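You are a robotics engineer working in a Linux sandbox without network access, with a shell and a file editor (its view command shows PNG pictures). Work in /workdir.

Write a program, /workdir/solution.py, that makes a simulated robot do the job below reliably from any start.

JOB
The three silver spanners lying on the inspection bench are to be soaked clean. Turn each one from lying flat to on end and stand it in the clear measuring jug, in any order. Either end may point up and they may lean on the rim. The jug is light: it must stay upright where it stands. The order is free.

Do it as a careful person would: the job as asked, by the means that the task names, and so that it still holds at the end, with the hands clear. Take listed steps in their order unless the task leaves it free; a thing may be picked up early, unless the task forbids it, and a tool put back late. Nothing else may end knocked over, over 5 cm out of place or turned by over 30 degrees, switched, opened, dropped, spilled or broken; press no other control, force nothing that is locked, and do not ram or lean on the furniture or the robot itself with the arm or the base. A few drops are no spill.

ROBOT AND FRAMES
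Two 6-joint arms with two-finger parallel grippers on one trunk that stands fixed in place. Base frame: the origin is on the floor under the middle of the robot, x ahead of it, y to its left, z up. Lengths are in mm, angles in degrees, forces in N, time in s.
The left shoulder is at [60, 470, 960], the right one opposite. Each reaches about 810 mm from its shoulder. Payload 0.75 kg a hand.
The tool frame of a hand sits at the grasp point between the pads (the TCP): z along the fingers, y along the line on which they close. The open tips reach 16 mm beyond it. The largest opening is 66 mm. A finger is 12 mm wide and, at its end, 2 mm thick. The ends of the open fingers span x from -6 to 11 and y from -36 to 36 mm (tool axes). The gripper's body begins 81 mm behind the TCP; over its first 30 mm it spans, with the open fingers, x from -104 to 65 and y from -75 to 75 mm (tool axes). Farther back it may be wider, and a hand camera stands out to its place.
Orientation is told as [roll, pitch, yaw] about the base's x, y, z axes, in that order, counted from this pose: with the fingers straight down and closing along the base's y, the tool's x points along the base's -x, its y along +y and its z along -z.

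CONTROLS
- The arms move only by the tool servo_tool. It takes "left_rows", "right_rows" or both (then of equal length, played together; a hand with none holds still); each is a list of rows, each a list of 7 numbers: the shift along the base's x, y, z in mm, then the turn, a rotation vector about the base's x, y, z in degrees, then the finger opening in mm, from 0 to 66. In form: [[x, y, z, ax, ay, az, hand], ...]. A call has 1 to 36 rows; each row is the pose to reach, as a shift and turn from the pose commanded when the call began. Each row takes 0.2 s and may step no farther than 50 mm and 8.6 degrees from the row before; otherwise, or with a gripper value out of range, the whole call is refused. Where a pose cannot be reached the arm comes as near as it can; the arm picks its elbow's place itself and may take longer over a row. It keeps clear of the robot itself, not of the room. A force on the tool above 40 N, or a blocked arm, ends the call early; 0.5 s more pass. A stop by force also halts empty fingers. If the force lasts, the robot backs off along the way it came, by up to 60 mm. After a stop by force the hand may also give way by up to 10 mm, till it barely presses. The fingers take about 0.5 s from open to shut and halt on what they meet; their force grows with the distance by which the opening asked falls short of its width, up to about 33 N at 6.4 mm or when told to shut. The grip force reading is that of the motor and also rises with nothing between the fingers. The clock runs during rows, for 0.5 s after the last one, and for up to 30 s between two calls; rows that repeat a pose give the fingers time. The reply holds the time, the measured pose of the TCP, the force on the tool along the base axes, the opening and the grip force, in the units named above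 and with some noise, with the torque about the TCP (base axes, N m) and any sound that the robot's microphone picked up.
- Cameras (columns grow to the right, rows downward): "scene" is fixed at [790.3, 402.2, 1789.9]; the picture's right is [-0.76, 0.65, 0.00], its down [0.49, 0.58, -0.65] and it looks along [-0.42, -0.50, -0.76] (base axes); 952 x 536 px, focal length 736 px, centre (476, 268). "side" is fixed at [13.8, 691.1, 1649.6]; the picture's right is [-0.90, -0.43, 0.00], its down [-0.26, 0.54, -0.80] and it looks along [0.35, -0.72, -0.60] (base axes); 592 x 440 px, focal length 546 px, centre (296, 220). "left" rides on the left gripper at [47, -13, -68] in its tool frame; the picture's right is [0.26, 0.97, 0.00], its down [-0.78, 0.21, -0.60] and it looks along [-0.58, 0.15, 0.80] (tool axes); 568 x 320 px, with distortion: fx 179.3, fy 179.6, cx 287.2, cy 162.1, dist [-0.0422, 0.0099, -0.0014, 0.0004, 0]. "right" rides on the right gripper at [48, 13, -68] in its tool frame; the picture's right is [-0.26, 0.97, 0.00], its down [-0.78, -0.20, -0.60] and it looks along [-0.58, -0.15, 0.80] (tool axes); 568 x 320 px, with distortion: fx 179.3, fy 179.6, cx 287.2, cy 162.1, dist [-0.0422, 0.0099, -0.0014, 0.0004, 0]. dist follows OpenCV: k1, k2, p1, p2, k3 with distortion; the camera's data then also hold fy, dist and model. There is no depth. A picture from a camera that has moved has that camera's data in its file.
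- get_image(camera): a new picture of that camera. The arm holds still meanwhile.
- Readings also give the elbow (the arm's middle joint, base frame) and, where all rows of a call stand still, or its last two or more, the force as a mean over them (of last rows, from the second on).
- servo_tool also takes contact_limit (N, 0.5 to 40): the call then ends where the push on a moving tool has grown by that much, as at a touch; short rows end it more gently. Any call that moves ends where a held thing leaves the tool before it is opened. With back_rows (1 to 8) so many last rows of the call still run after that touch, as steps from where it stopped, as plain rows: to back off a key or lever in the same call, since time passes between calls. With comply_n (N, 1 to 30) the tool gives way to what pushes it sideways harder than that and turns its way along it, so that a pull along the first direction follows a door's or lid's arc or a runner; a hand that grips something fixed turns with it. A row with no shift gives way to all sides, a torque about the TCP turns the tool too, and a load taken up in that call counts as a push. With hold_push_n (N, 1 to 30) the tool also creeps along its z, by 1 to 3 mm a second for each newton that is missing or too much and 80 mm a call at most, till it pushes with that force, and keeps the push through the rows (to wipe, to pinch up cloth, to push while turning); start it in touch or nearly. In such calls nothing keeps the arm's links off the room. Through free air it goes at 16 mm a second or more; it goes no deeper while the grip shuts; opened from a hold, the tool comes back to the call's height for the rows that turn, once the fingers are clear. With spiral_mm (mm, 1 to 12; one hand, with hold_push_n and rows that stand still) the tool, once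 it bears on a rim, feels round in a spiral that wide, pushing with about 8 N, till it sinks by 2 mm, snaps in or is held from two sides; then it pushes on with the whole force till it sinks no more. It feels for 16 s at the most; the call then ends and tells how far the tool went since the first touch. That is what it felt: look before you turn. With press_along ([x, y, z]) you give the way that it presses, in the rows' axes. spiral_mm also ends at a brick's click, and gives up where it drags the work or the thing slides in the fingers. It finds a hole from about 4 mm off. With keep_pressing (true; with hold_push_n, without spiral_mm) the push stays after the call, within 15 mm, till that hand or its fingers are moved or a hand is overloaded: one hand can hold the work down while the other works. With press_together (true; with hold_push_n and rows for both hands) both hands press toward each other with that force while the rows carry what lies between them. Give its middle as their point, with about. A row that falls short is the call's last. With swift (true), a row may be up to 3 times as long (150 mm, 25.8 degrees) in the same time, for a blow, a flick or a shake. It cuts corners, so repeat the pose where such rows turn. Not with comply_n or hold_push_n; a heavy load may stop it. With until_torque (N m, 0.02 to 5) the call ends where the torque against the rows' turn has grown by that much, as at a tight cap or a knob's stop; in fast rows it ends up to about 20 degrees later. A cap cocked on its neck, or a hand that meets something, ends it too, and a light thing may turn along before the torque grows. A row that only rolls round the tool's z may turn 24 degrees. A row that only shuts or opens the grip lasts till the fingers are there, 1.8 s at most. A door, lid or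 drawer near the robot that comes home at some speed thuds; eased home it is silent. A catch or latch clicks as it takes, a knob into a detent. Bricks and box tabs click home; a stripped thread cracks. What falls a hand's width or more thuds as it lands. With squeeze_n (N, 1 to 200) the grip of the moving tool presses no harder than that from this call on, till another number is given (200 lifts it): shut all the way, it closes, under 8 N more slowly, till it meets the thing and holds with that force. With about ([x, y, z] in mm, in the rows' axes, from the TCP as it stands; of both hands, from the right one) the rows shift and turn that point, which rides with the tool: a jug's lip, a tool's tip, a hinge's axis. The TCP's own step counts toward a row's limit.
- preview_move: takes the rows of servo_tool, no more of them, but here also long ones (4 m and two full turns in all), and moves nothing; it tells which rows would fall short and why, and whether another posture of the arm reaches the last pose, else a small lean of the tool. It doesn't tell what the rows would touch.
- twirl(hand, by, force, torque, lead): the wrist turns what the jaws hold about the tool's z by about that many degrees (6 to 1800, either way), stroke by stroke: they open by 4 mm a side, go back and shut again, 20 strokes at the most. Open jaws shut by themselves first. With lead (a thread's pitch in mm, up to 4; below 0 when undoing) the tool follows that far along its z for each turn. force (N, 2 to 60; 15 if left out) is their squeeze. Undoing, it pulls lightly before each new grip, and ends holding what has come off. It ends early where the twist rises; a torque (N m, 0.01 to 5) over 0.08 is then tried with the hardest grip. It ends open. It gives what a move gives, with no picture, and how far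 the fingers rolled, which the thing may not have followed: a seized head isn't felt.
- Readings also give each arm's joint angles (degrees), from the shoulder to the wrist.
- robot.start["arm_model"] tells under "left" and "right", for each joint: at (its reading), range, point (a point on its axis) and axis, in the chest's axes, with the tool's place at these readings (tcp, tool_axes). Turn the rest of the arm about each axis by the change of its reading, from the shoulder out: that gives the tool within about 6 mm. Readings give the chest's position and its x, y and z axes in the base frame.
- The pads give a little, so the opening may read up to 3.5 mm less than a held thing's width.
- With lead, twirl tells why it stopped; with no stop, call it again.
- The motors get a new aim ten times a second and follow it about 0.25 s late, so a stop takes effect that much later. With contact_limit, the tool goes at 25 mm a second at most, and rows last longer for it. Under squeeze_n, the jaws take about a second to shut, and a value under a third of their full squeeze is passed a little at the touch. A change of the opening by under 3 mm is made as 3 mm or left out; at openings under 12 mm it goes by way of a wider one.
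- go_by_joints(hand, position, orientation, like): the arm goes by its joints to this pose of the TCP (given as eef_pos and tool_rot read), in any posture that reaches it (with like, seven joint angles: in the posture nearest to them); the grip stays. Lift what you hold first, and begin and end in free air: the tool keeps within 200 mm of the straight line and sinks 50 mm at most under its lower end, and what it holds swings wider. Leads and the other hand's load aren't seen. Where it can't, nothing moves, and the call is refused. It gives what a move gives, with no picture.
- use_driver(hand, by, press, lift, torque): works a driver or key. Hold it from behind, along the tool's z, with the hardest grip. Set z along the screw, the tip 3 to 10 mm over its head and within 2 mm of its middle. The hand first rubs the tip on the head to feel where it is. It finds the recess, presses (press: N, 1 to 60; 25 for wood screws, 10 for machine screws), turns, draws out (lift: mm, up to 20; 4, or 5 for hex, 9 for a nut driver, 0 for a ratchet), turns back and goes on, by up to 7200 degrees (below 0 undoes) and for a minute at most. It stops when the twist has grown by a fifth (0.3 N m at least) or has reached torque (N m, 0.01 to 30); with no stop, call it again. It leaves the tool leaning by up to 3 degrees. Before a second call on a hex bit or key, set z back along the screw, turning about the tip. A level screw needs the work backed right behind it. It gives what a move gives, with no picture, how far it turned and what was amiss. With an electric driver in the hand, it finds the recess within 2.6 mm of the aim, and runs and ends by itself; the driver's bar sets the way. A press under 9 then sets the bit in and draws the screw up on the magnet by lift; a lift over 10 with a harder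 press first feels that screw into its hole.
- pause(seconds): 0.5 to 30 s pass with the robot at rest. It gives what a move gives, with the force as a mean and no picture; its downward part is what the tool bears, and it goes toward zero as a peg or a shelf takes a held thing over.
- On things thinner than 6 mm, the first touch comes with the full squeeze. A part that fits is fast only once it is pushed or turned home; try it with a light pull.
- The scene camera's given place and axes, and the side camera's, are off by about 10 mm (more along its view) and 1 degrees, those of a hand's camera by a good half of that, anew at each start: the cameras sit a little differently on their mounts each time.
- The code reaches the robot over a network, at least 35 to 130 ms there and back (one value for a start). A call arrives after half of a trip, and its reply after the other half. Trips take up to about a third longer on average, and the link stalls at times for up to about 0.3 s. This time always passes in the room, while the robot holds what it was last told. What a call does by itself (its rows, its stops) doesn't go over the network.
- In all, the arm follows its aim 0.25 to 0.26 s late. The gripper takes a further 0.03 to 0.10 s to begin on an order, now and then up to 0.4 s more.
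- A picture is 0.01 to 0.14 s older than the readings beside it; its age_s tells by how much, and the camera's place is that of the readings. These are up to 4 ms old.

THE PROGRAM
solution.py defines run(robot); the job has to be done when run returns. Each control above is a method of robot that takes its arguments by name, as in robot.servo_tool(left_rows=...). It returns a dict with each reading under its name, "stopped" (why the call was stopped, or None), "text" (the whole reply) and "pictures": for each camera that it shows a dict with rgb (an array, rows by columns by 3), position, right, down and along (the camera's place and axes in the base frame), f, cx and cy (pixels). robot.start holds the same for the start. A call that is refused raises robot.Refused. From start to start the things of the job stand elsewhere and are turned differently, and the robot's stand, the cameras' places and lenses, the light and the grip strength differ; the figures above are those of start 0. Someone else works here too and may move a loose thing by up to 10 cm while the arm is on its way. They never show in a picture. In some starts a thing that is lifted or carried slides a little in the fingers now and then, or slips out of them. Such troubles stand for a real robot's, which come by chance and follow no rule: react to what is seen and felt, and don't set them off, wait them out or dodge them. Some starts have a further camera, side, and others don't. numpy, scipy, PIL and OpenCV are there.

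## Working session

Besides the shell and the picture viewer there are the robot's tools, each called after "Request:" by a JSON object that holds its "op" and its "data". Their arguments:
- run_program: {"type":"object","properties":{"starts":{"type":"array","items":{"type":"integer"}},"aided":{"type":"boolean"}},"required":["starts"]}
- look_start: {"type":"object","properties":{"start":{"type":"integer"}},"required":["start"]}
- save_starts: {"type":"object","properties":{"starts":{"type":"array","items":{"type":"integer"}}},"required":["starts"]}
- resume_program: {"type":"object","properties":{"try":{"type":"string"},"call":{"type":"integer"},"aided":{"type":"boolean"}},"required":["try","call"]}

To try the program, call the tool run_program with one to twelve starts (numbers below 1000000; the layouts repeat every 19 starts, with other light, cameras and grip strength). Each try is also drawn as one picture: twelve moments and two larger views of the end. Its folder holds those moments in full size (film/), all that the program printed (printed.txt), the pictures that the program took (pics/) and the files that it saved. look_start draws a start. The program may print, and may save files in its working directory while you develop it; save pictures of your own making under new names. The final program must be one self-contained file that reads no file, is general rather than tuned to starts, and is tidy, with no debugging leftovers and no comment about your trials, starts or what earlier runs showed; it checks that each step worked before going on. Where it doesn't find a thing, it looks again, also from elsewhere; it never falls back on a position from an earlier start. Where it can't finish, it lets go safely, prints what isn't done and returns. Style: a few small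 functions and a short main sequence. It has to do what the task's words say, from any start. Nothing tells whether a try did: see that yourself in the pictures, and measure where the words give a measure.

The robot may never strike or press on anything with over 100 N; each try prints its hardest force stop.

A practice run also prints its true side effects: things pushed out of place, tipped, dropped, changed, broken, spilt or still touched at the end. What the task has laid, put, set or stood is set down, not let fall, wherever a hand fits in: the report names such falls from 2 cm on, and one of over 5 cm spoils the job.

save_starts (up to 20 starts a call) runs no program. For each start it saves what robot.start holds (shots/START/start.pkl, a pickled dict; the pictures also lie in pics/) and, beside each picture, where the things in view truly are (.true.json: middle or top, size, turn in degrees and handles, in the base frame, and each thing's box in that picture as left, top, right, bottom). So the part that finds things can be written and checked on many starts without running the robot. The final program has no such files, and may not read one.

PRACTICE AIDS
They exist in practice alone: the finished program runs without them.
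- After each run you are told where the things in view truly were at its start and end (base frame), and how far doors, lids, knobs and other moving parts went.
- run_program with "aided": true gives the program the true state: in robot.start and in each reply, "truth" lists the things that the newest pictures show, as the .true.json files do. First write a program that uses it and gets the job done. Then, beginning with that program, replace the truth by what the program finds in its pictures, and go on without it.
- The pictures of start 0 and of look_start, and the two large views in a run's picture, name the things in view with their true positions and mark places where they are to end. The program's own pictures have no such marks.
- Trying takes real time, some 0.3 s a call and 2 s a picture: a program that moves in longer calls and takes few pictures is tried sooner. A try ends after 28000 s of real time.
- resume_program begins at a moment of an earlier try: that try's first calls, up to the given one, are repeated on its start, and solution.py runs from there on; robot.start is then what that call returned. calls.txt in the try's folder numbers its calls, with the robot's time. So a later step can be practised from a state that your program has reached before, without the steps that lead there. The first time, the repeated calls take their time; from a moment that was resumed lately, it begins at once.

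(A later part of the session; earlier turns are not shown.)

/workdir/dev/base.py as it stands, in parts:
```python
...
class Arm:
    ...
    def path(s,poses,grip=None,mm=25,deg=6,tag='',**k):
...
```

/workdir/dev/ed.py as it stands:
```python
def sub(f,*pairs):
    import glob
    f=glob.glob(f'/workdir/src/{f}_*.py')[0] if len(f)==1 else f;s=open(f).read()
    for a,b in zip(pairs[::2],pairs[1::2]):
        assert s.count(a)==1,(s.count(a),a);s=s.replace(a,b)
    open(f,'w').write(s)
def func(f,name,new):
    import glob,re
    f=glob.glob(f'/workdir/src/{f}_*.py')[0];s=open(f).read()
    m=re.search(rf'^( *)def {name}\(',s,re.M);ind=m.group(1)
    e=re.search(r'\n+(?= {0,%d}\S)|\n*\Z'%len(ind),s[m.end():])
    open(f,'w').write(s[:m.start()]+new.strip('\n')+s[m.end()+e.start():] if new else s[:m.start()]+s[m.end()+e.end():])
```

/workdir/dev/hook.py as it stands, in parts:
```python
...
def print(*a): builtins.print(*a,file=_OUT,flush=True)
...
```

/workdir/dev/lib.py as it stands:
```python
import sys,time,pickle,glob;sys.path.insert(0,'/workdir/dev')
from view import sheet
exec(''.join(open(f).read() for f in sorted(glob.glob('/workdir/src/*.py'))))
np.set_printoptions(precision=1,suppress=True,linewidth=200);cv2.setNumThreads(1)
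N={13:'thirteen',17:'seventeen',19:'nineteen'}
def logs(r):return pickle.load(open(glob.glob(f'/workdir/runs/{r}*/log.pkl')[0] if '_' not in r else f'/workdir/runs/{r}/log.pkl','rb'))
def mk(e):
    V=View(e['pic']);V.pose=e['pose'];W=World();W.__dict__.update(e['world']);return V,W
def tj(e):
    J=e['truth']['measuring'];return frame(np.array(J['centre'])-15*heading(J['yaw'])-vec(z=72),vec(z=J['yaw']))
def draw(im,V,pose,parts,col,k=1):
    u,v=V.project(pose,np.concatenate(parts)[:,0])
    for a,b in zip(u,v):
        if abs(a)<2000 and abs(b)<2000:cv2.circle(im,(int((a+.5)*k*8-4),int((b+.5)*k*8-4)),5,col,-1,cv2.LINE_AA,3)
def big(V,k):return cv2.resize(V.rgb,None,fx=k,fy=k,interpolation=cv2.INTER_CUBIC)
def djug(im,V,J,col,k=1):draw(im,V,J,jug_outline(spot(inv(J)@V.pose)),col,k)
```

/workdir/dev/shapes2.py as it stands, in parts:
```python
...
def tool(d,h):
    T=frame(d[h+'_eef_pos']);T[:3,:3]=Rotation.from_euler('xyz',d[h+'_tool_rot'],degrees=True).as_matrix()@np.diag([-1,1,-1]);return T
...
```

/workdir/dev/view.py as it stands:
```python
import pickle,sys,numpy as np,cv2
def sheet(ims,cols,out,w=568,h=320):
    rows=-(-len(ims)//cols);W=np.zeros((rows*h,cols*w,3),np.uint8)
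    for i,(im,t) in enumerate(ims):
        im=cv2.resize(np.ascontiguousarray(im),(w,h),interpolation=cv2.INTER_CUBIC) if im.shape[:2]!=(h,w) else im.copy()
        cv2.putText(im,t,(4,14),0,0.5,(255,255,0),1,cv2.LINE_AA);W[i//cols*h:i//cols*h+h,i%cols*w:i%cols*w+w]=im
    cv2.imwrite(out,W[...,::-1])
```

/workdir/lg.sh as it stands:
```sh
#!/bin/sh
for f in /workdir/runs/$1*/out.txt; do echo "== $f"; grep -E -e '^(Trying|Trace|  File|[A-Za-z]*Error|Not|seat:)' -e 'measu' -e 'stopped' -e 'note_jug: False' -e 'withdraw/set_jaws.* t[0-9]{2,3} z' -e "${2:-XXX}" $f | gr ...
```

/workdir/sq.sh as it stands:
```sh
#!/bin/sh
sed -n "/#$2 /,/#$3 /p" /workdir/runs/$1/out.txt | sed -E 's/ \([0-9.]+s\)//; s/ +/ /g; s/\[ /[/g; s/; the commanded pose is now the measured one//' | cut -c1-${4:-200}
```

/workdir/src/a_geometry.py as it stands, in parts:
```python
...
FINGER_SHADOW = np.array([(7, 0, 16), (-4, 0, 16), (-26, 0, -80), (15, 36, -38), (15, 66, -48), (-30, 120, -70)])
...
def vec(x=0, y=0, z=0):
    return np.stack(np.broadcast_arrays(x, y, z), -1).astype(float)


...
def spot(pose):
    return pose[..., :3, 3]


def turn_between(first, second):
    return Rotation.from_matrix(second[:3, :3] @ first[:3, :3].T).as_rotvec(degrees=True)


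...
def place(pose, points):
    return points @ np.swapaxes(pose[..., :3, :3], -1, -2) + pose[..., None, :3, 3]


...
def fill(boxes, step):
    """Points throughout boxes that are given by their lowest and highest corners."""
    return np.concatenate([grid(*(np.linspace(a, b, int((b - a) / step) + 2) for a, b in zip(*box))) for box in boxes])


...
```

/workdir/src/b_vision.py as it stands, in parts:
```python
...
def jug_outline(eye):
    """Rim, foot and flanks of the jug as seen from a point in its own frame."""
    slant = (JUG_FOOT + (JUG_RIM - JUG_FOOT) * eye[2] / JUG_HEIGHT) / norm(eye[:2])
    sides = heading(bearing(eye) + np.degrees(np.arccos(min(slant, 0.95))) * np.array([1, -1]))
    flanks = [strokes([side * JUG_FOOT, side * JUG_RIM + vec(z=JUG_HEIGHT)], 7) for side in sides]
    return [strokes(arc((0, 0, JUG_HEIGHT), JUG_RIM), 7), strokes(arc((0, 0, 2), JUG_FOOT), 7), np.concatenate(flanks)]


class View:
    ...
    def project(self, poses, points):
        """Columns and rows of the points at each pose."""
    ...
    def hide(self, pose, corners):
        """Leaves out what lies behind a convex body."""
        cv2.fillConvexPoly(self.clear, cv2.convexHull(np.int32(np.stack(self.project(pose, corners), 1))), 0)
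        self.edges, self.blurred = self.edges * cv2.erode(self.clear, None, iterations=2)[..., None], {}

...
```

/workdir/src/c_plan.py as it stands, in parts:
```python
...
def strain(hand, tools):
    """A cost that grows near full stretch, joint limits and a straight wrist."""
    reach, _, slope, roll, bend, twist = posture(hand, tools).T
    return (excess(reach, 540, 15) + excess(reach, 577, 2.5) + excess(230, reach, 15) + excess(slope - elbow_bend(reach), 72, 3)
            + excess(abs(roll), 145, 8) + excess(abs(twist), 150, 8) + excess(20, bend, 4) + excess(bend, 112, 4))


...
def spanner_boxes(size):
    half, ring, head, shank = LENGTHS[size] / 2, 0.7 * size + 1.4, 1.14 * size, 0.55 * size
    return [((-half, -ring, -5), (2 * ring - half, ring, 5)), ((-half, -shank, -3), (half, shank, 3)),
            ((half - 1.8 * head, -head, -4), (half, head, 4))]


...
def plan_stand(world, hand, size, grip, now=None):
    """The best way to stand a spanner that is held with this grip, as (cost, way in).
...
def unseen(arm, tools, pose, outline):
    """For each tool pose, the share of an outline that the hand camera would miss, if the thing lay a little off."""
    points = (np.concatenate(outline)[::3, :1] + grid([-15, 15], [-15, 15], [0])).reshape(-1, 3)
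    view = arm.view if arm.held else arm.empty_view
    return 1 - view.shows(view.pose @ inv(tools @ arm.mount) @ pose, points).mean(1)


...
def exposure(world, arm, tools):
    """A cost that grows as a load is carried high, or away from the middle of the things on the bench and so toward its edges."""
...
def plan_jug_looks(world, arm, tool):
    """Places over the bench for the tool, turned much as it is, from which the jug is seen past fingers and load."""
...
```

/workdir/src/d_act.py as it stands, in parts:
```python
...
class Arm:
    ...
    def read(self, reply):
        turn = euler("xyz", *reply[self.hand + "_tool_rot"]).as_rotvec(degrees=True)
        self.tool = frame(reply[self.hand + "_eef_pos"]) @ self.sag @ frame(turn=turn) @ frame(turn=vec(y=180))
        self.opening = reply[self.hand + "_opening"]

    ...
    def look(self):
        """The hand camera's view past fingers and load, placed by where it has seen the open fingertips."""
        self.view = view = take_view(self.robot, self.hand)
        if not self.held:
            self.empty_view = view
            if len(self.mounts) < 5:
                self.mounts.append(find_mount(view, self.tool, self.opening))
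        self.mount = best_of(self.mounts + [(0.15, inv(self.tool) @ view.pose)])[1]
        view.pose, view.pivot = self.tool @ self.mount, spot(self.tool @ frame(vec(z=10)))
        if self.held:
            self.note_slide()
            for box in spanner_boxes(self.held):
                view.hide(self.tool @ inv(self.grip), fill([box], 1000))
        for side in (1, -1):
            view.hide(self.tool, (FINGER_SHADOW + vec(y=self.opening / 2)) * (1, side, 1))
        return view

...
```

```bash
cd /workdir; ./lg.sh 024 'fit_astride|plan_pick'
```

```text
== /workdir/runs/024_start11/out.txt
pick: right 13 tip[28.6] lean36 az0 
fit_astride: 0.28 [-11. -2.9 -1.9]
seat: True high -5 true 3.0 jugz -3
 #36 64s withdraw/set_jaws o28.1 [thirt [522 -31 945] y40 t65 z3]
pick: right 17 tip[21.4] lean36 az0 
fit_astride: 0.27 [-10.4 1.2 -4.4]
seat: True high -3 true 3.0 jugz -4
 #75 138s withdraw/set_jaws o32.4 [measu [514 -41 932] y1 t0 z0] [seven [518 -42 953] y44 t59 z2] [thirt [511 -32 942] y52 t60 z3]
pick: left 19 tip[0. 0. -6.] lean20 az-170 side6 drag to [271.9 -6.7 866. ]
fit_astride: 0.24 [-0.6 -1.3 -1.9]
pick: left 19 tip[-46. 0. -6.] lean20 az180 
fit_astride: 0.25 [-0.1 1.7 -5.1]
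seat: True high -3 true 2.0 jugz 1
 #139 268s withdraw/set_jaws o32.2 [ninet [504 -65 957] y141 t58 z1] [measu [513 -43 932] y1 t0 z0] [seven [517 -43 953] y44 t59 z2] [thirt [510 -34 942] y52 t60 z4]
Trying again: there is no clear way
== /workdir/runs/024_start15/out.txt
pick: right 13 tip[28.6] lean36 az0 
fit_astride: 0.24 [-2. 4.6 -3.4]
seat: True high 1 true 5.0 jugz -4
 #34 64s withdraw/set_jaws o27.7 [thirt [557 -62 947] y57 t68 z3]
pick: right 17 tip[21.4] lean36 az0 
pick: right 17 tip[21.4] lean28 az0 
fit_astride: 0.27 [-1.4 3.5 -4.4]
seat: True high -3 true 2.0 jugz -5
 #77 147s withdraw/set_jaws o31.9 [seven [571 -93 952] y33 t58 z2]
pick: right 19 tip[17.8] lean44 az-6 side-6 drag to [392.3 -48.7 866. ]
pick: right 19 tip[17.8] lean44 az-24 drag to [394.4 -48. 866. ]
fit_astride: 0.20 [-4. 2.7 0.6]
pick: right 19 tip[17.8] lean36 az0 
fit_astride: 0.18 [-5.9 2.6 -2.3]
seat: True high -5 true 3.0 jugz -3
 #137 262s withdraw/set_jaws o33.8 [ninet [563 -85 959] y25 t58 z2] [seven [572 -91 953] y36 t60 z1]
== /workdir/runs/024_start17/out.txt
pick: right 13 tip[28.6] lean36 az0 
pick: right 13 tip[28.6] lean28 az0 
fit_astride: 0.27 [-2.9 6.1 -1.6]
 #31 58s lower/seat o13.7 [measu [565 -89 933] y0 t1 z-1] [thirt [574 -63 948] y25 t71 z4]
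 #32 58s lower/seat o13.7 [measu [565 -90 932] y0 t0 z0] [thirt [573 -64 948] y24 t72 z4]
seat: True high -2 true 4.0 jugz 2
 #34 60s withdraw/set_jaws o27.6 [measu [560 -87 932] y-4 t0 z0] [thirt [573 -68 948] y8 t71 z3]
pick: right 17 tip[21.4] lean36 az0 
Trying again: the spanner has moved
pick: right 17 tip[21.4] lean36 az0 
fit_astride: 0.20 [3.6 7.8 1.7]
seat: True high -10 true 2.0 jugz -4
 #80 152s withdraw/set_jaws o31.8 [measu [557 -87 932] y-6 t0 z0] [seven [552 -79 952] y33 t58 z2] [thirt [548 -72 940] y8 t58 z2]
pick: right 19 tip[17.8] lean44 az-24 drag to [379. -40.9 866. ]
pick: right 19 tip[17.8] lean44 az-24 drag to [363.5 -43.1 866. ]
fit_astride: 0.18 [-11.4 3.4 6.9]
pick: left 19 tip[-46. 0. -6.] lean12 az180 
fit_astride: 0.22 [12.5 -0.2 0.4]
seat: True high -4 true 3.0 jugz -6
 #143 277s withdraw/set_jaws o32.1 [ninet [553 -70 969] y148 t74 z3] [seven [554 -82 952] y32 t58 z2]
Trying again: there is no clear way
== /workdir/runs/024_start18/out.txt
pick: left 13 tip[-46. 0. -6.] lean28 az180 
fit_astride: 0.21 [12.6 1.7 -7.8]
 #15 26s grasp/pinch o31.3 stopped in row 8 (left hand): the force on the tool passed its limit at 40 N (the readings are from after the stop) [thirt [268 149 864] y-88 t
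pick: left 13 tip[28.6] lean36 az0 
pick: left 13 tip[-46. 0. -6.] lean20 az180 
fit_astride: 0.13 [15.2 1.6 -3.3]
Trying again: the spanner is not between the fingers as planned
pick: left 13 tip[-46. 0. -6.] lean20 az180 
pick: left 13 tip[-46. 0. -6.] lean28 az180 
fit_astride: 0.17 [16. 8.6 -1.2]
seat: True high 5 true 5.0 jugz 1
 #60 119s withdraw/set_jaws o28.2 [thirt [530 114 947] y-16 t69 z3]
pick: left 17 tip[-46. 0. -6.] lean20 az180 
pick: left 17 tip[-46. 0. -6.] lean28 az180 
fit_astride: 0.26 [9.2 -5.5 -5.4]
 #80 158s withdraw/reach o0.0 SLIP [seven [335 152 865] y-90 t1 z-2]
pick: left 17 tip[-46. 0. -6.] lean28 az180 
pick: left 17 tip[-46. 0. -6.] lean20 az180 
fit_astride: 0.23 [13.5 -2. -5.5]
seat: True high -4 true 2.0 jugz -5
 #115 223s withdraw/set_jaws o29.9 [measu [514 109 932] y1 t0 z0] [seven [503 94 949] y130 t56 z3] [thirt [529 115 947] y-13 t69 z3]
pick: left 19 tip[-46. 0. -6.] lean20 az180 
fit_astride: 0.23 [-4.5 -1.7 -7.4]
seat: True high -4 true 2.0 jugz -7
 #156 302s withdraw/set_jaws o32.3 [ninet [518 104 957] y141 t58 z1]
== /workdir/runs/024_start4/out.txt
pick: left 13 tip[-46. 0. -6.] lean12 az180 
fit_astride: 0.30 [1.5 0.7 2.8]
seat: True high -5 true 3.0 jugz -4
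 #38 63s withdraw/set_jaws o25.6 [thirt [608 12 938] y140 t57 z2]
 #39 65s withdraw/reach o25.6 [measu [615 13 932] y2 t0 z0] [thirt [609 14 938] y143 t57 z2]
pick: left 17 tip[-46. 0. -6.] lean12 az180 
fit_astride: 0.27 [3.7 -0.4 -0.4]
 #74 137s lower/seat o16.0 [measu [611 10 932] y3 t0 z0] [seven [586 -23 965] y128 t75 z5] [thirt [605 11 938] y143 t57 z2]
seat: True high -7 true 3.0 jugz -5
 #78 141s withdraw/set_jaws o29.8 [measu [612 6 932] y1 t0 z0] [seven [603 -15 952] y144 t59 z1] [thirt [605 7 938] y141 t57 z3]
 #79 143s withdraw/reach o29.8 [measu [611 5 932] y0 t0 z0] [seven [602 -17 952] y142 t59 z1]
pick: left 19 tip[-46. 0. -6.] lean12 az180 
fit_astride: 0.29 [5.1 2.6 -1.7]
seat: True high -1 true 7.0 jugz -8
 #116 217s withdraw/set_jaws o32.0 [ninet [605 -3 959] y151 t60 z3] [thirt [608 7 939] y138 t59 z1]
== /workdir/runs/024_start9/out.txt
pick: right 13 tip[28.6] lean36 az0 
fit_astride: 0.28 [-1.1 -0.6 -5. ]
seat: True high -3 true 4.0 jugz -4
 #34 62s withdraw/set_jaws o27.7 [thirt [506 -61 947] y63 t69 z3]
pick: right 17 tip[21.4] lean36 az0 
fit_astride: 0.17 [-4.8 1.4 2.8]
seat: True high 5 true 5.0 jugz -5
 #72 138s withdraw/set_jaws o31.9 [seven [514 -85 951] y38 t56 z3]
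pick: left 19 tip[0. 0. -6.] lean20 az-170 side6 drag to [301.5 -48.5 866. ]
pick: left 19 tip[0. 0. -6.] lean20 az-170 side6 drag to [324.1 -50.6 866. ]
fit_astride: 0.18 [4.2 9.9 -3.1]
pick: right 19 tip[17.8] lean28 az0 
Trying again: there is no clear way
pick: right 19 tip[17.8] lean36 az0 
Trying again: there is no clear way
pick: right 19 tip[17.8] lean36 az0 
Trying again: there is no clear way
pick: right 19 tip[17.8] lean36 az0 
fit_astride: 0.23 [-1.5 3.8 -7.9]
note_jug: False [-3.3 6.1 0. ] score 0.17 z -0 sag [3. -0.8]
note_jug: False [-3.3 6.1 0. ] score 0.00 z 0 sag [3. -0.8]
Trying again: the jug is not in sight
pick: right 19 tip[17.8] lean36 az0 
fit_astride: 0.24 [4.1 1.8 -7.5]
note_jug: False [-1.9 4.8 0. ] score 0.18 z -0 sag [2.5 -0.8]
 #177 373s lower/seat o20.3 [ninet [510 -86 966] y20 t58 z11] [measu [514 -97 933] y6 t0 z0] [seven [513 -92 951] y45 t56 z3] [thirt [502 -68 947] y68 t69 z3]
 #178 374s lower/seat o20.2 [ninet [512 -87 962] y21 t58 z7] [measu [517 -96 934] y7 t2 z-2] [seven [517 -92 952] y45 t54 z6] [thirt [505 -68 948] y67 t68 z5]
 #179 375s lower/seat o20.2 [ninet [514 -86 962] y21 t58 z7] [measu [518 -95 934] y7 t2 z-3] [seven [519 -91 952] y45 t54 z7] [thirt [506 -67 948] y67 t67 z5]
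 #180 376s lower/seat o20.2 [ninet [513 -87 961] y20 t58 z6] [measu [518 -96 933] y7 t2 z-2] [seven [518 -92 951] y45 t54 z5] [thirt [505 -68 948] y68 t68 z4]
seat: True high -10 true 6.0 jugz -2
 #182 377s withdraw/set_jaws o34.2 [ninet [511 -88 960] y20 t59 z3] [measu [515 -97 932] y7 t0 z0] [seven [516 -94 951] y45 t56 z3] [thirt [502 -71 946] y70 t68 z3]
```

View /workdir/runs/024_start17/film.png

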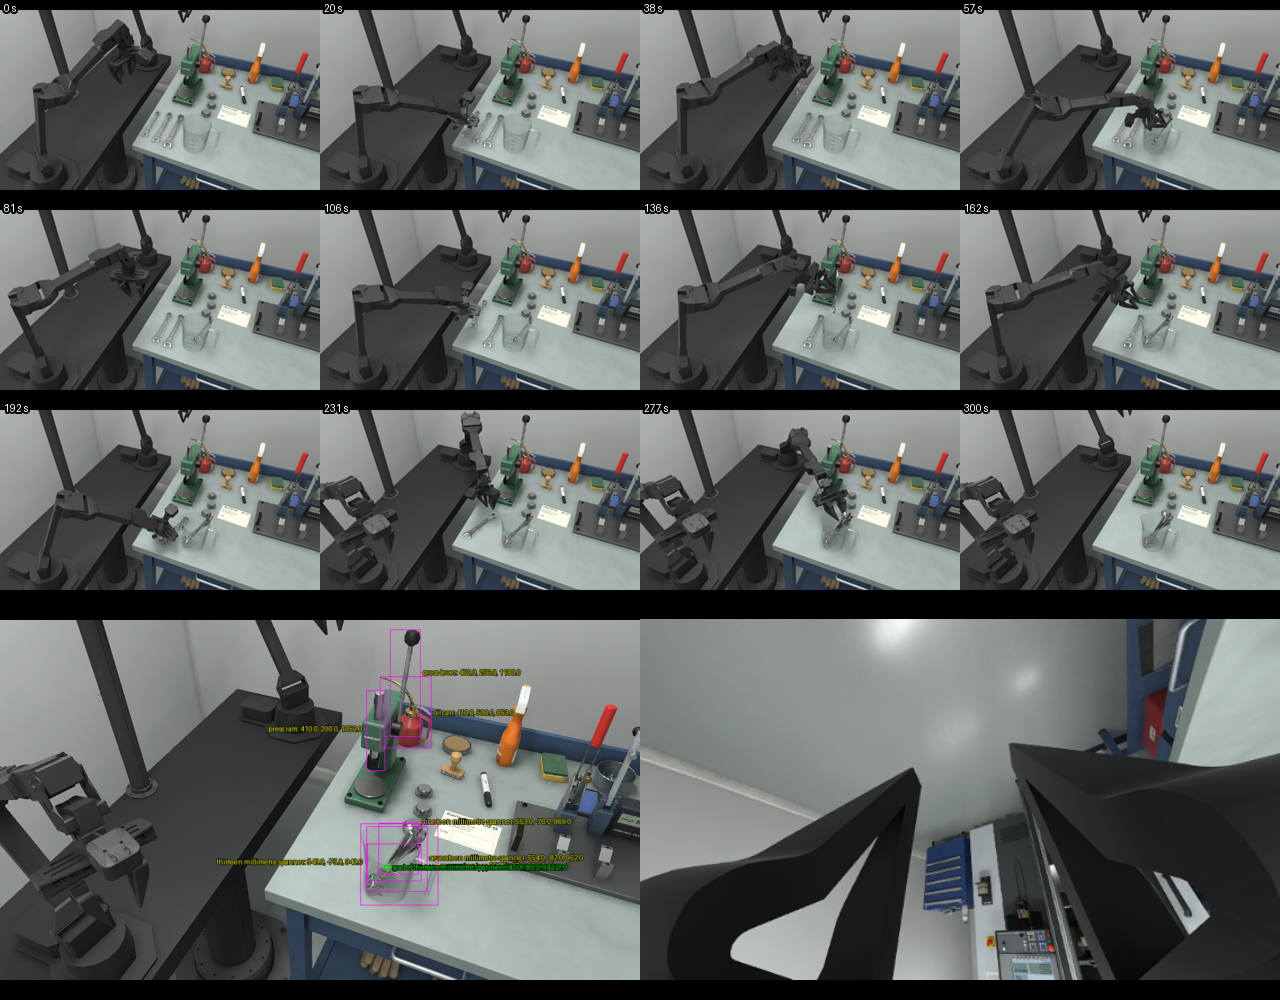

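```bash
cd /workdir; grep -n -B6 -A6 "no clear way" runs/024_start17/out.txt | cut -c1-200; echo; grep -n -B8 -A3 "no clear way" runs/024_start9/out.txt | cut -c1-200; echo;  grep -n -B12 -A5 "not in sight" runs/024_start9/out.txt | cut -c1-200; echo; ./sq.sh 024_start18 8 20
```

```text
234-  #147 284s withdraw/reach l n2 d[ -3   3 -14   1   1   0  32] p[ 490   -6 1131] F[ 15 -18   5] o32.1  
235-  #148 285s withdraw/set_jaws l n2 d[ 0  0  0  0  0  0 42] p[ 489   -6 1130] F[ 8 -9  0] o42.1  
236-  #149 288s check_jug/travel l n8 d[-27  15 -60   0   0   0  42] p[ 457    9 1074] F[ 12 -18   3] o42.1  
237-  #150 pic left 
238-look: view 30 left q[492. -53.  64.  31.  26. 143.] (0.4s)
239-note_jug: True [11.5 14.6  0. ] score 0.24 z -5 sag [-2.9 -1.7] (0.5s)
240:Trying again: there is no clear way
241-  #151 290s park/travel r n1 d[ 1  1 -3  0  0  1 42] p[ 275 -527 1205] F[ 7  0 10] o42.0  
242-  #152 298s park/travel l n36 d[-243  372  165  101  -69 -125   42] p[ 211  387 1267] F[-1 -2  7] o42.1  
243-  #153 300s travel/reach l n3 d[  3  -6 -28  -2   3  -3  42] p[ 219  379 1235] F[ 4 -4 13] o42.1  
244-  #154 pic scene 
245-  #155 pic side 
246-  #156 pic left 

156-  #98 195s lay_down/reach l n8 d[-60   7   8   2   1   0   0] p[326 -52 907] F[ 11 -23  -3] o18.9   [ninet [334 -49 890] y-74 t2 z21]
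157-  #99 196s lay_down/reach l n2 d[-4  3 -7  1  1  0  0] p[322 -49 903] F[ 10 -19  -5] o18.9   [ninet [330 -46 885] y-74 t2 z15]
158-  #100 198s lay_down/seat l n9 d[  0   0 -32   0   0   0   0] p[320 -50 892] F[ 2 -7  3] o18.9   [ninet [329 -47 874] y-75 t1 z7]
159-  #101 200s lay_down/seat l n2 d[ 0  0 23  0  0  0  0] p[319 -47 895] F[-3  6 -8] o18.9   [ninet [327 -43 877] y-75 t2 z6]
160-  #102 201s withdraw/set_jaws l n2 d[ 0  0  0  0  0  0 33] p[319 -48 898] F[-1  3 -7] o32.9   [ninet [328 -43 865] y-75 t1 z-2]
161-  #103 203s withdraw/reach l n7 d[ 3 -1 48 -6 -3  0 33] p[323 -53 943] F[ 11 -21   0] o32.9  
162-  #104 204s withdraw/set_jaws l n2 d[ 0  0  0  0  0  0 42] p[324 -53 944] F[ 1 -3 -6] o41.9  
163-plan_pick: right 19 tip[17.8  0.  -6. ] lean28 az0 side0  (4.4s)
164:Trying again: there is no clear way
165-plan_pick: right 19 tip[17.8  0.  -6. ] lean36 az0 side0  (4.4s)
166:Trying again: there is no clear way
167-plan_pick: right 19 tip[17.8  0.  -6. ] lean36 az0 side0  (4.3s)
168:Trying again: there is no clear way
169-plan_pick: right 19 tip[17.8  0.  -6. ] lean36 az0 side0  (4.4s)
170-  #105 228s park/travel l n24 d[-40 523 260  -2  11  77  42] p[ 284  469 1230] F[ -5   0 -13] o41.9  
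171-  #106 229s travel/reach l n3 d[  0   1 -26  -4   1   0  42] p[ 289  469 1204] F[ 8 -1 12] o41.9  

202-  #124 270s check_jug/travel r n7 d[ -6 -65 122   1   0   0   0] p[ 349 -102 1167] F[ 0  2 -8] o20.3   [ninet [ 349 -108 1131] y29 t65 z170]
203-  #125 272s travel/reach r n3 d[-3 -9 23  2 -1  0  0] p[ 348 -110 1191] F[ 1  4 -7] o20.3   [ninet [ 348 -115 1156] y25 t66 z194]
204-  #126 pic right 
205-note_grip: v26 0.22 tip[25.6 -0.7 -1.2] lean36 az1 side-1 true [-1.1 -3.7  0.7]
206-look: view 26 right q[ 556.   59.   43.  -17.   89. -149.] (0.5s)
207-note_jug: False [-3.3  6.1  0. ] score 0.00 z 0 sag [ 3.  -0.8] (0.2s)
208-  #127 275s check_jug/travel r n8 d[-101   89  -61    0    0    0    0] p[ 241  -32 1150] F[-1 -5  0] o20.3   [ninet [ 244  -37 1114] y24 t68 z151]
209-  #128 276s travel/reach r n2 d[  5  10 -20  -2   1   0   0] p[ 244  -22 1127] F[ -3 -15 -10] o20.3   [ninet [ 247  -28 1092] y27 t66 z130]
210-  #129 pic right 
211-note_grip: v27 0.21 tip[25.6 -0.7 -0.5] lean37 az0 side-0 true [-1.5 -6.1  0.1]
212-look: view 27 right q[ 543.   77.   51.  -24.   85. -129.] (0.5s)
213-note_jug: False [-3.3  6.1  0. ] score 0.00 z 0 sag [ 3.  -0.8] (0.2s)
214:Trying again: the jug is not in sight
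215-  #130 283s lay_down/travel r n21 d[  87  -61 -177   40   68  -80    0] p[331 -83 954] F[0 0 4] o20.3   [ninet [327 -54 948] y-73 t5 z75]
216-  #131 285s lay_down/reach r n7 d[  0   1 -50  -4   2  -1   0] p[334 -83 907] F[1 0 3] o20.3   [ninet [330 -54 898] y-75 t1 z32]
217-  #132 287s lay_down/seat r n8 d[ -3   1 -32   0   0   0   0] p[332 -81 875] F[1 0 5] o20.3   [ninet [329 -52 867] y-75 t1 z0]
218-  #133 288s lay_down/seat r n2 d[-1 -1 -6  0  0  0  0] p[332 -80 873] F[ 2  0 10] o20.3   [ninet [329 -51 865] y-75 t1 z-2]
219-  #134 289s lay_down/seat r n3 d[  0  -2 -10  -1   0   0   0] p[332 -80 873] F[ 1 -3 20] o20.3   [ninet [330 -50 865] y-76 t1 z-2]

 #8 pic left 
look: view 3 left q[315. -39. 63. -20. 50. 64.] mount 0.42 [43.1 -13.1 -70. ]
fit_lying: 1.01 shift [3. -7.2 -1.9] turn [2. 0.4 -2.4] err [-4.7 0.1 0.1]
 #9 19s grasp/reach l n3 d[-3 -31 -10 -10 -1 -2 42] p[271 202 912] F[1 0 6] o42.2 
 #10 20s grasp/reach l n1 d[-3 -2 -6 1 1 -1 42] p[266 201 904] F[-4 4 0] o42.2 
 #11 21s grasp/reach l n2 d[2 -1 -10 0 0 0 42] p[268 198 897] F[1 0 6] o42.2 
 #12 22s grasp/reach l n1 d[0 2 -3 0 0 0 42] p[268 199 893] F[2 0 7] o42.2 
 #13 23s next_step/grasp l n5 d[0 1 -19 0 0 0 42] p[267 200 876] F[0 2 15] o42.5 
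 #14 pic left 
look: view 4 left q[290. -40. 71. -40. 36. 84.] mount 0.43 [42.8 -12.6 -70.5]
fit_astride: 0.21 [12.6 1.7 -7.8]
 #15 26s grasp/pinch l n12 d[0 0 0 0 0 0 0] p[267 201 876] F[5 0 -2] o31.3 stopped in row 8 (left hand): the force on the tool passed its limit at 40 N (the readings are from after the stop) [thirt [2
Trying again: stopped in row 8 (left hand): the force on the tool passed its limit at 40 N (the readings are from after the stop)
 #16 27s withdraw/set_jaws l n2 d[0 0 0 0 0 0 45] p[265 200 876] F[2 0 0] o45.2 
 #17 29s withdraw/reach l n9 d[3 0 70 -9 -7 0 45] p[266 200 941] F[6 -6 -4] o45.6 
 #18 30s withdraw/set_jaws l n2 d[0 0 0 0 0 0 42] p[266 200 942] F[6 -3 -3] o42.5 
plan_pick: left 13 tip[28.6 0. -6. ] lean36 az0 side0 
 #19 38s choose/travel l n30 d[-92 -94 204 -21 42 152 42] p[176 104 1149] F[-1 15 -11] o42.5 
 #20 pic left 
```

```bash
cd /workdir; grep -h "note_jug" runs/024_*/out.txt | awk '{for(i=1;i<=NF;i++) if($i=="score") printf "%s ",$(i+1)}'; echo; grep -B3 "note_jug: False" runs/024_start9/out.txt | cut -c1-150; cat dev/show.py; cd dev; python3 show.py 024_start9 25,26,27,33 1
```

```text
0.30 0.28 0.32 0.28 0.30 0.31 0.19 0.27 0.25 0.27 0.33 0.34 0.32 0.30 0.29 0.28 0.28 0.28 0.26 0.30 0.34 0.24 0.35 0.27 0.31 0.30 0.33 0.26 0.26 0.19 0.24 0.31 0.28 0.34 0.36 0.36 0.29 0.32 0.36 0.25 0.24 0.27 0.25 0.33 0.32 0.31 0.32 0.35 0.30 0.27 0.18 0.24 0.32 0.31 0.23 0.28 0.25 0.32 0.20 0.26 0.17 0.00 0.00 0.22 0.18 0.16 0.27 
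  #123 pic right 
note_grip: v25 0.26 tip[29.8 -0.8 -1. ] lean37 az1 side0 true [ 3.4 -5.3  0.1]
look: view 25 right q[ 522.   63.   57.  -20.   71. -139.] (0.5s)
note_jug: False [-3.3  6.1  0. ] score 0.17 z -0 sag [ 3.  -0.8] (0.4s)
--
  #126 pic right 
note_grip: v26 0.22 tip[25.6 -0.7 -1.2] lean36 az1 side-1 true [-1.1 -3.7  0.7]
look: view 26 right q[ 556.   59.   43.  -17.   89. -149.] (0.5s)
note_jug: False [-3.3  6.1  0. ] score 0.00 z 0 sag [ 3.  -0.8] (0.2s)
--
  #129 pic right 
note_grip: v27 0.21 tip[25.6 -0.7 -0.5] lean37 az0 side-0 true [-1.5 -6.1  0.1]
look: view 27 right q[ 543.   77.   51.  -24.   85. -129.] (0.5s)
note_jug: False [-3.3  6.1  0. ] score 0.00 z 0 sag [ 3.  -0.8] (0.2s)
--
  #164 pic right 
note_grip: v34 0.24 tip[29.1 -0.9 -1.4] lean37 az0 side0 true [ 3.3 -6.7  0.2]
look: view 34 right q[ 532.   63.   58.  -22.   73. -136.] (0.4s)
note_jug: False [-1.9  4.8  0. ] score 0.18 z -0 sag [ 2.5 -0.8] (0.3s)
from lib import *
ids=[(logs(r),i) for r,I in zip(sys.argv[1].split("+"),sys.argv[2].split("+")) for i in eval(I+",")];k=float(sys.argv[3]) if len(sys.argv)>3 else 1;ims=[]
for L,i in ids:
    e=L[i];V,_=mk(e);im=big(V,k);n=L[min(i+1,len(L)-1)];W=mk(n)[1]
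    if len(sys.argv)<5:
        if W.jug is not None:djug(im,V,W.jug,(255,0,0),k)
        for s,P in W.lying.items():draw(im,V,P,spanner_outline(s),(0,0,255),k)
        for s,P in W.standing.items():
            if s!=e['held']:draw(im,V,frame(spot(W.jug))@P,spanner_outline(s),(255,0,255),k)
        if e['held']:draw(im,V,e['tool']@inv(n['grip']),spanner_outline(e['held']),(255,255,0),k)
    ims.append((im,f"{i} {e['who']}"))
sheet(ims,2 if k>1 else 3,'/tmp/s.png',int(568*k),int(320*k))
```

View /tmp/s.png

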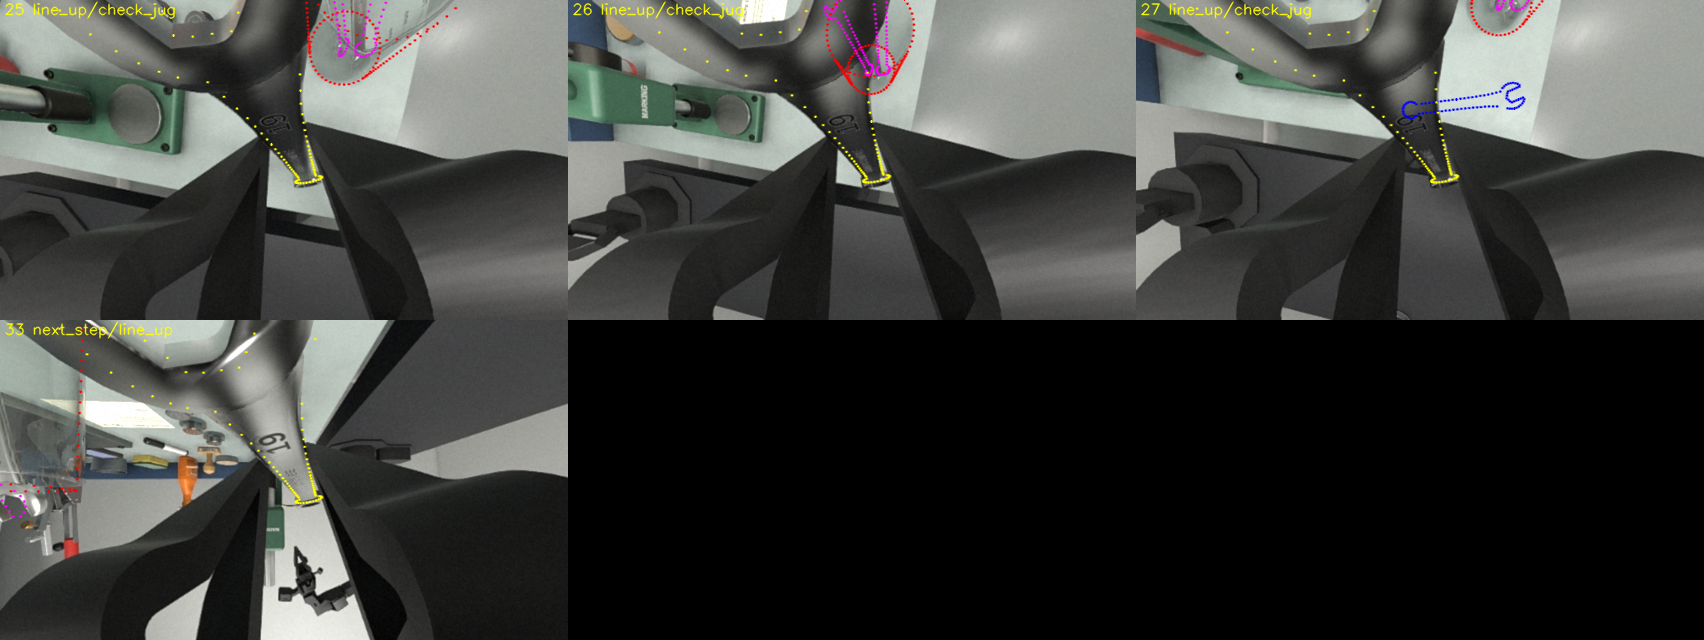

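```bash
cd /workdir/dev; cat lib.py; cat t_route.py
```

```text
import sys,time,pickle,glob;sys.path.insert(0,'/workdir/dev')
from view import sheet
exec(''.join(open(f).read() for f in sorted(glob.glob('/workdir/src/*.py'))))
np.set_printoptions(precision=1,suppress=True,linewidth=200);cv2.setNumThreads(1)
N={13:'thirteen',17:'seventeen',19:'nineteen'}
def logs(r):return pickle.load(open(glob.glob(f'/workdir/runs/{r}*/log.pkl')[0] if '_' not in r else f'/workdir/runs/{r}/log.pkl','rb'))
def mk(e):
    V=View(e['pic']);V.pose=e['pose'];W=World();W.__dict__.update(e['world']);return V,W
def tj(e):
    J=e['truth']['measuring'];return frame(np.array(J['centre'])-15*heading(J['yaw'])-vec(z=72),vec(z=J['yaw']))
def draw(im,V,pose,parts,col,k=1):
    u,v=V.project(pose,np.concatenate(parts)[:,0])
    for a,b in zip(u,v):
        if abs(a)<2000 and abs(b)<2000:cv2.circle(im,(int((a+.5)*k*8-4),int((b+.5)*k*8-4)),5,col,-1,cv2.LINE_AA,3)
def big(V,k):return cv2.resize(V.rgb,None,fx=k,fy=k,interpolation=cv2.INTER_CUBIC)
def djug(im,V,J,col,k=1):draw(im,V,J,jug_outline(spot(inv(J)@V.pose)),col,k)
from lib import *
im=np.full((620,1200,3),255,np.uint8);rng=np.random.default_rng(1)
def px(P):return np.int32(np.c_[(P[:,0]+330)*1.3,(280-P[:,1])*1.3])
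def line(P,c,w=1):cv2.polylines(im,[px(np.array(P,float))],False,c,w,cv2.LINE_AA)
for x in(-230,-170,-110):line([(x,-60),(x,140)],(200,200,200),9)
line(arc((0,0,0),59),(0,0,0));line([(-270,300),(-270,-110),(100,-110)],(0,0,0))
for r in sorted(glob.glob('../runs/023*')+glob.glob('../runs/022*t5')):
    L=logs(r.split('/')[-1]);J=inv(tj(L[0]))
    for e in L:
        if e['held'] and e['who'].endswith('line_up') and e['tool'][2,3]<1060:
            V,W=mk(e)
            class A:pass
            a=A();a.hand=e['hand'];a.held=n=e['held'];a.grip=e['grip'];a.tool=e['tool'];a.mount=inv(e['tool'])@V.pose;a.view=V
            for box in spanner_boxes(n):V.hide(a.tool@inv(a.grip),fill([box],1000))
            for side in (1,-1):V.hide(a.tool,(FINGER_SHADOW+vec(y=6.6))*(1,side,1))
            a.load=lambda:place(inv(a.grip),fill(spanner_boxes(n),25))
            way=plan_stand(W,a.hand,n,a.grip)[1];g=next(plan_jug_looks(W,a,way[-2]@a.grip))
            if len(sys.argv)>1:a.tool=lifted(a.hand,a.tool,-60)
            R=plan_route(W,a,g);a.tool=g;R=np.r_[R,plan_route(W,a,W.jug@way[0]@a.grip)]
            C=spot(J@R@inv(a.grip));c=(0,0,200) if a.hand=='left' else (200,0,0);w=3 if r.endswith('t4') and n==13 else 1
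            line(C,c,w);cv2.circle(im,px(C)[200],5,c,-1);z=place(R,a.load())[...,2].min(1)-860
            cv2.polylines(im,[np.int32(np.c_[600+np.arange(len(z))*1.45,600-2*z])],False,c,w,cv2.LINE_AA)
            print(r[-2:],a.hand[0],n,f"{unseen(a,g[None],W.jug,jug_outline(vec(999)))[0]:.2f} {W.room(place(R[30:],a.load())).min():.0f} {strain(a.hand,R).max():.0f}",end=' | ')
for z in(0,100,200):cv2.line(im,(600,600-2*z),(1200,600-2*z),(0,0,0))
cv2.imwrite('/tmp/s.png',im)
```

```bash
cd /workdir/dev; export OMP_NUM_THREADS=1 OPENBLAS_NUM_THREADS=1; cat > t_jl.py <<'E'
from lib import *
if len(sys.argv)>1:exec(open(sys.argv[1]).read())
for r in sorted(glob.glob('../runs/024*')+glob.glob('../runs/022*t5')+glob.glob('../runs/020*t16')):
    L=logs(r.split('/')[-1]);J=inv(tj(L[0]))
    for e in L:
        if e['held'] and e['who'].endswith('line_up') and e['tool'][2,3]<1060:
            V,W=mk(e)
            class A:pass
            a=A();a.hand=e['hand'];a.held=n=e['held'];a.grip=e['grip'];a.tool=e['tool'];a.mount=inv(e['tool'])@V.pose;a.view=V
            for box in spanner_boxes(n):V.hide(a.tool@inv(a.grip),fill([box],1000))
            for side in (1,-1):V.hide(a.tool,(FINGER_SHADOW+vec(y=e['open']/2))*(1,side,1))
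            a.load=lambda:place(inv(a.grip),fill(spanner_boxes(n),25))
            way=plan_stand(W,a.hand,n,a.grip)[1];t=time.time();G=np.array(list(plan_jug_looks(W,a,way[-2]@a.grip)));t=time.time()-t
            print(r[-2:],a.hand[0],n,*[f"{u:.2f} {np.int32(spot(J@g))} s{s:.0f} e{x:.0f} t{norm(turn_between(g,way[-2]@a.grip)):.0f} |" for g,u,s,x in zip(G,unseen(a,G,W.jug,jug_outline(vec(999))),strain(a.hand,G),exposure(W,a,G))],f'{t:.1f}')
E
python3 t_jl.py
```

```text
16 l 13 0.18 [-84 133 210] s0 e0 t18 | 0.04 [-193   14  270] s0 e3 t15 | 0.19 [-169  165  330] s0 e3 t25 | 0.4
16 l 17 0.05 [-185   85  270] s0 e0 t15 | 0.24 [-134  -26  210] s0 e5 t15 | 0.00 [-223  132  360] s0 e4 t15 | 0.4
16 l 19 0.04 [-167   59  300] s0 e0 t18 | 0.25 [-125   55  210] s0 e0 t18 | 0.01 [-225  128  360] s0 e4 t15 | 0.4
t5 r 13 0.15 [-179  -13  270] s1 e5 t15 | 0.07 [-57 -31 330] s0 e10 t25 | 0.24 [-114  -67  210] s1 e10 t0 | 0.3
t5 r 17 0.96 [-119   76  210] s0 e0 t0 | 0.91 [-97  20 330] s0 e3 t15 | 1.00 [-231   32  270] s0 e6 t0 | 0.3
t5 r 19 0.12 [-146   52  270] s0 e1 t25 | 0.03 [-128  -30  360] s0 e10 t25 | 0.24 [-144  -56  210] s0 e11 t0 | 0.3
11 r 13 0.09 [-176   33  270] s3 e1 t15 | 0.07 [-130  -85  300] s0 e13 t15 | 0.06 [-213  -48  360] s1 e12 t15 | 0.2
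11 r 17 0.08 [-158   46  270] s1 e0 t15 | 0.19 [-253   35  330] s2 e7 t15 | 0.39 [-184  100  210] s1 e0 t15 | 0.3
11 l 19 0.03 [-214   50  270] s2 e2 t15 | 0.24 [-50 111 240] s0 e2 t18 | 0.22 [-162  -28  210] s0 e4 t0 | 0.3
15 r 13 0.12 [-166    7  270] s2 e3 t0 | 0.00 [-163  -59  360] s1 e14 t0 | 0.32 [-168   74  210] s6 e0 t15 | 0.3
15 r 17 0.05 [-181   69  270] s0 e0 t15 | 0.23 [-119   95  210] s2 e0 t15 | 0.07 [-245   14  360] s0 e9 t15 | 0.4
15 r 19 0.16 [-143   44  240] s1 e0 t15 | 0.18 [-228   15  330] s0 e5 t15 | 0.41 [-201  120  210] s1 e1 t15 | 0.4
17 r 13 0.18 [-186   79  270] s2 e0 t15 | 0.12 [-148  -42  300] s1 e10 t0 | 0.03 [-214   26  360] s3 e6 t15 | 0.3
17 r 17 0.11 [-195   73  270] s0 e0 t15 | 0.03 [-244   27  360] s3 e7 t15 | 0.39 [-249  151  210] s1 e4 t15 | 0.4
17 l 19 0.28 [-204   64  240] s0 e1 t0 | 0.35 [-62 141 210] s0 e2 t25 | 0.08 [-269   80  360] s1 e7 t10 | 0.4
18 l 13 0.04 [-111  158  210] s0 e1 t15 | 0.12 [-151  -19  300] s0 e5 t15 | 0.25 [-111  158  360] s0 e2 t15 | 0.4
18 l 17 0.05 [-121   60  300] s0 e0 t25 | 0.01 [-220  135  300] s0 e3 t15 | 0.21 [-191    4  210] s0 e4 t15 | 0.4
18 l 19 0.10 [-119   60  270] s0 e0 t18 | 0.02 [-175  130  360] s0 e2 t15 | 0.01 [-232    8  330] s0 e8 t15 | 0.4
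t4 l 13 0.05 [-76 128 210] s0 e0 t25 | 0.02 [-197   20  240] s0 e3 t15 | 0.03 [-170  141  330] s1 e2 t25 | 0.4
t4 l 17 0.02 [-187   88  240] s0 e0 t15 | 0.05 [-163  106  360] s0 e1 t18 | 0.12 [-140  -25  210] s0 e5 t18 | 0.7
t4 l 19 0.15 [-95 136 210] s0 e0 t18 | 0.09 [-196   21  210] s0 e2 t15 | 0.06 [-248   52  330] s1 e6 t15 | 0.4
t9 r 13 0.12 [-158   14  270] s1 e2 t10 | 0.04 [-144  -51  360] s0 e10 t0 | 0.29 [-144  -51  210] s0 e8 t0 | 0.4
t9 r 17 0.26 [-151   73  240] s1 e0 t15 | 0.45 [-183   15  330] s1 e3 t15 | 0.47 [-128  -77  210] s0 e14 t15 | 0.4
t9 r 19 1.00 [-147   45  210] s0 e0 t0 | 1.00 [-153  -21  330] s1 e5 t0 | 1.00 [-253   68  270] s0 e4 t0 | 0.5
t9 r 19 1.00 [-144   52  210] s0 e0 t0 | 1.00 [-153  -13  330] s1 e4 t0 | 1.00 [-257  109  210] s0 e5 t0 | 0.4
```

```bash
cd /workdir/dev; export OMP_NUM_THREADS=1 OPENBLAS_NUM_THREADS=1; cat > /tmp/e.py <<'E'
import sys;sys.path.insert(0,'/workdir/dev')
from ed import *
func('b','hide','''
    def hide(self, pose, points):
        """Leaves out what lies behind a convex body."""
        ahead = points[place(inv(self.pose) @ pose, points)[:, 2] > 6]
        if len(ahead):
            cv2.fillConvexPoly(self.clear, cv2.convexHull(np.int32(np.stack(self.project(pose, ahead), 1))), 0)
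            self.edges, self.blurred = self.edges * cv2.erode(self.clear, None, iterations=2)[..., None], {}
''')
sub('d','view.hide(self.tool @ inv(self.grip), fill([box], 1000))','view.hide(self.tool @ inv(self.grip), fill([box], 8))')
sub('/workdir/dev/t_jl.py','fill([box],1000)','fill([box],8)')
sub('/workdir/dev/t_route.py','fill([box],1000)','fill([box],8)')
E
python3 /tmp/e.py; python3 t_jl.py
```

```text
16 l 13 0.18 [-84 133 210] s0 e0 t18 | 0.04 [-193   14  270] s0 e3 t15 | 0.19 [-169  165  330] s0 e3 t25 | 0.4
16 l 17 0.05 [-185   85  270] s0 e0 t15 | 0.24 [-134  -26  210] s0 e5 t15 | 0.00 [-223  132  360] s0 e4 t15 | 0.5
16 l 19 0.04 [-167   59  300] s0 e0 t18 | 0.25 [-125   55  210] s0 e0 t18 | 0.01 [-225  128  360] s0 e4 t15 | 0.5
t5 r 13 0.15 [-179  -13  270] s1 e5 t15 | 0.07 [-57 -31 330] s0 e10 t25 | 0.24 [-114  -67  210] s1 e10 t0 | 0.4
t5 r 17 0.16 [-119   76  240] s0 e0 t0 | 0.04 [-153   -1  330] s0 e4 t15 | 0.23 [-224   99  240] s2 e3 t15 | 0.5
t5 r 19 0.12 [-146   52  270] s0 e1 t25 | 0.03 [-128  -30  360] s0 e10 t25 | 0.24 [-144  -56  210] s0 e11 t0 | 0.5
11 r 13 0.09 [-176   33  270] s3 e1 t15 | 0.05 [-158  -73  330] s0 e12 t15 | 0.24 [-146  -45  210] s1 e7 t0 | 0.5
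11 r 17 0.08 [-158   46  270] s1 e0 t15 | 0.19 [-253   35  330] s2 e7 t15 | 0.39 [-184  100  210] s1 e0 t15 | 0.5
11 l 19 0.03 [-214   50  270] s2 e2 t15 | 0.24 [-50 111 240] s0 e2 t18 | 0.23 [-162  -28  210] s0 e4 t0 | 0.5
15 r 13 0.12 [-166    7  270] s2 e3 t0 | 0.00 [-163  -59  360] s1 e14 t0 | 0.32 [-168   74  210] s6 e0 t15 | 0.4
15 r 17 0.05 [-181   69  270] s0 e0 t15 | 0.23 [-119   95  210] s2 e0 t15 | 0.07 [-245   14  360] s0 e9 t15 | 0.5
15 r 19 0.16 [-143   44  240] s1 e0 t15 | 0.18 [-228   15  330] s0 e5 t15 | 0.41 [-201  120  210] s1 e1 t15 | 0.4
17 r 13 0.18 [-186   79  270] s2 e0 t15 | 0.12 [-148  -42  300] s1 e10 t0 | 0.03 [-214   26  360] s3 e6 t15 | 0.4
17 r 17 0.11 [-195   73  270] s0 e0 t15 | 0.03 [-244   27  360] s3 e7 t15 | 0.39 [-249  151  210] s1 e4 t15 | 0.4
17 l 19 0.18 [-223   41  240] s0 e3 t0 | 0.35 [-62 141 210] s0 e2 t25 | 0.03 [-250  103  360] s4 e5 t18 | 0.4
18 l 13 0.05 [-111  158  210] s0 e1 t15 | 0.12 [-151  -19  300] s0 e5 t15 | 0.21 [-111  158  330] s0 e1 t15 | 0.5
18 l 17 0.05 [-121   60  300] s0 e0 t25 | 0.01 [-220  135  300] s0 e3 t15 | 0.21 [-191    4  210] s0 e4 t15 | 0.4
18 l 19 0.10 [-119   60  270] s0 e0 t18 | 0.02 [-175  130  360] s0 e2 t15 | 0.01 [-232    8  330] s0 e8 t15 | 0.4
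t4 l 13 0.05 [-76 128 210] s0 e0 t25 | 0.02 [-197   20  240] s0 e3 t15 | 0.03 [-170  141  330] s1 e2 t25 | 0.3
t4 l 17 0.02 [-187   88  240] s0 e0 t15 | 0.05 [-163  106  360] s0 e1 t18 | 0.12 [-140  -25  210] s0 e5 t18 | 0.4
t4 l 19 0.15 [-95 136 210] s0 e0 t18 | 0.10 [-196   21  210] s0 e2 t15 | 0.06 [-248   52  330] s1 e6 t15 | 0.4
t9 r 13 0.12 [-158   14  270] s1 e2 t10 | 0.04 [-144  -51  360] s0 e10 t0 | 0.29 [-144  -51  210] s0 e8 t0 | 0.3
t9 r 17 0.26 [-151   73  240] s1 e0 t15 | 0.45 [-183   15  330] s1 e3 t15 | 0.47 [-128  -77  210] s0 e14 t15 | 0.4
t9 r 19 0.19 [-158   73  240] s0 e0 t15 | 0.25 [-164    6  330] s3 e3 t15 | 0.42 [-264   96  300] s4 e6 t15 | 0.4
t9 r 19 0.19 [-153   80  240] s1 e0 t15 | 0.22 [-163   14  330] s3 e2 t15 | 0.37 [-248   80  300] s2 e4 t15 | 0.4
```

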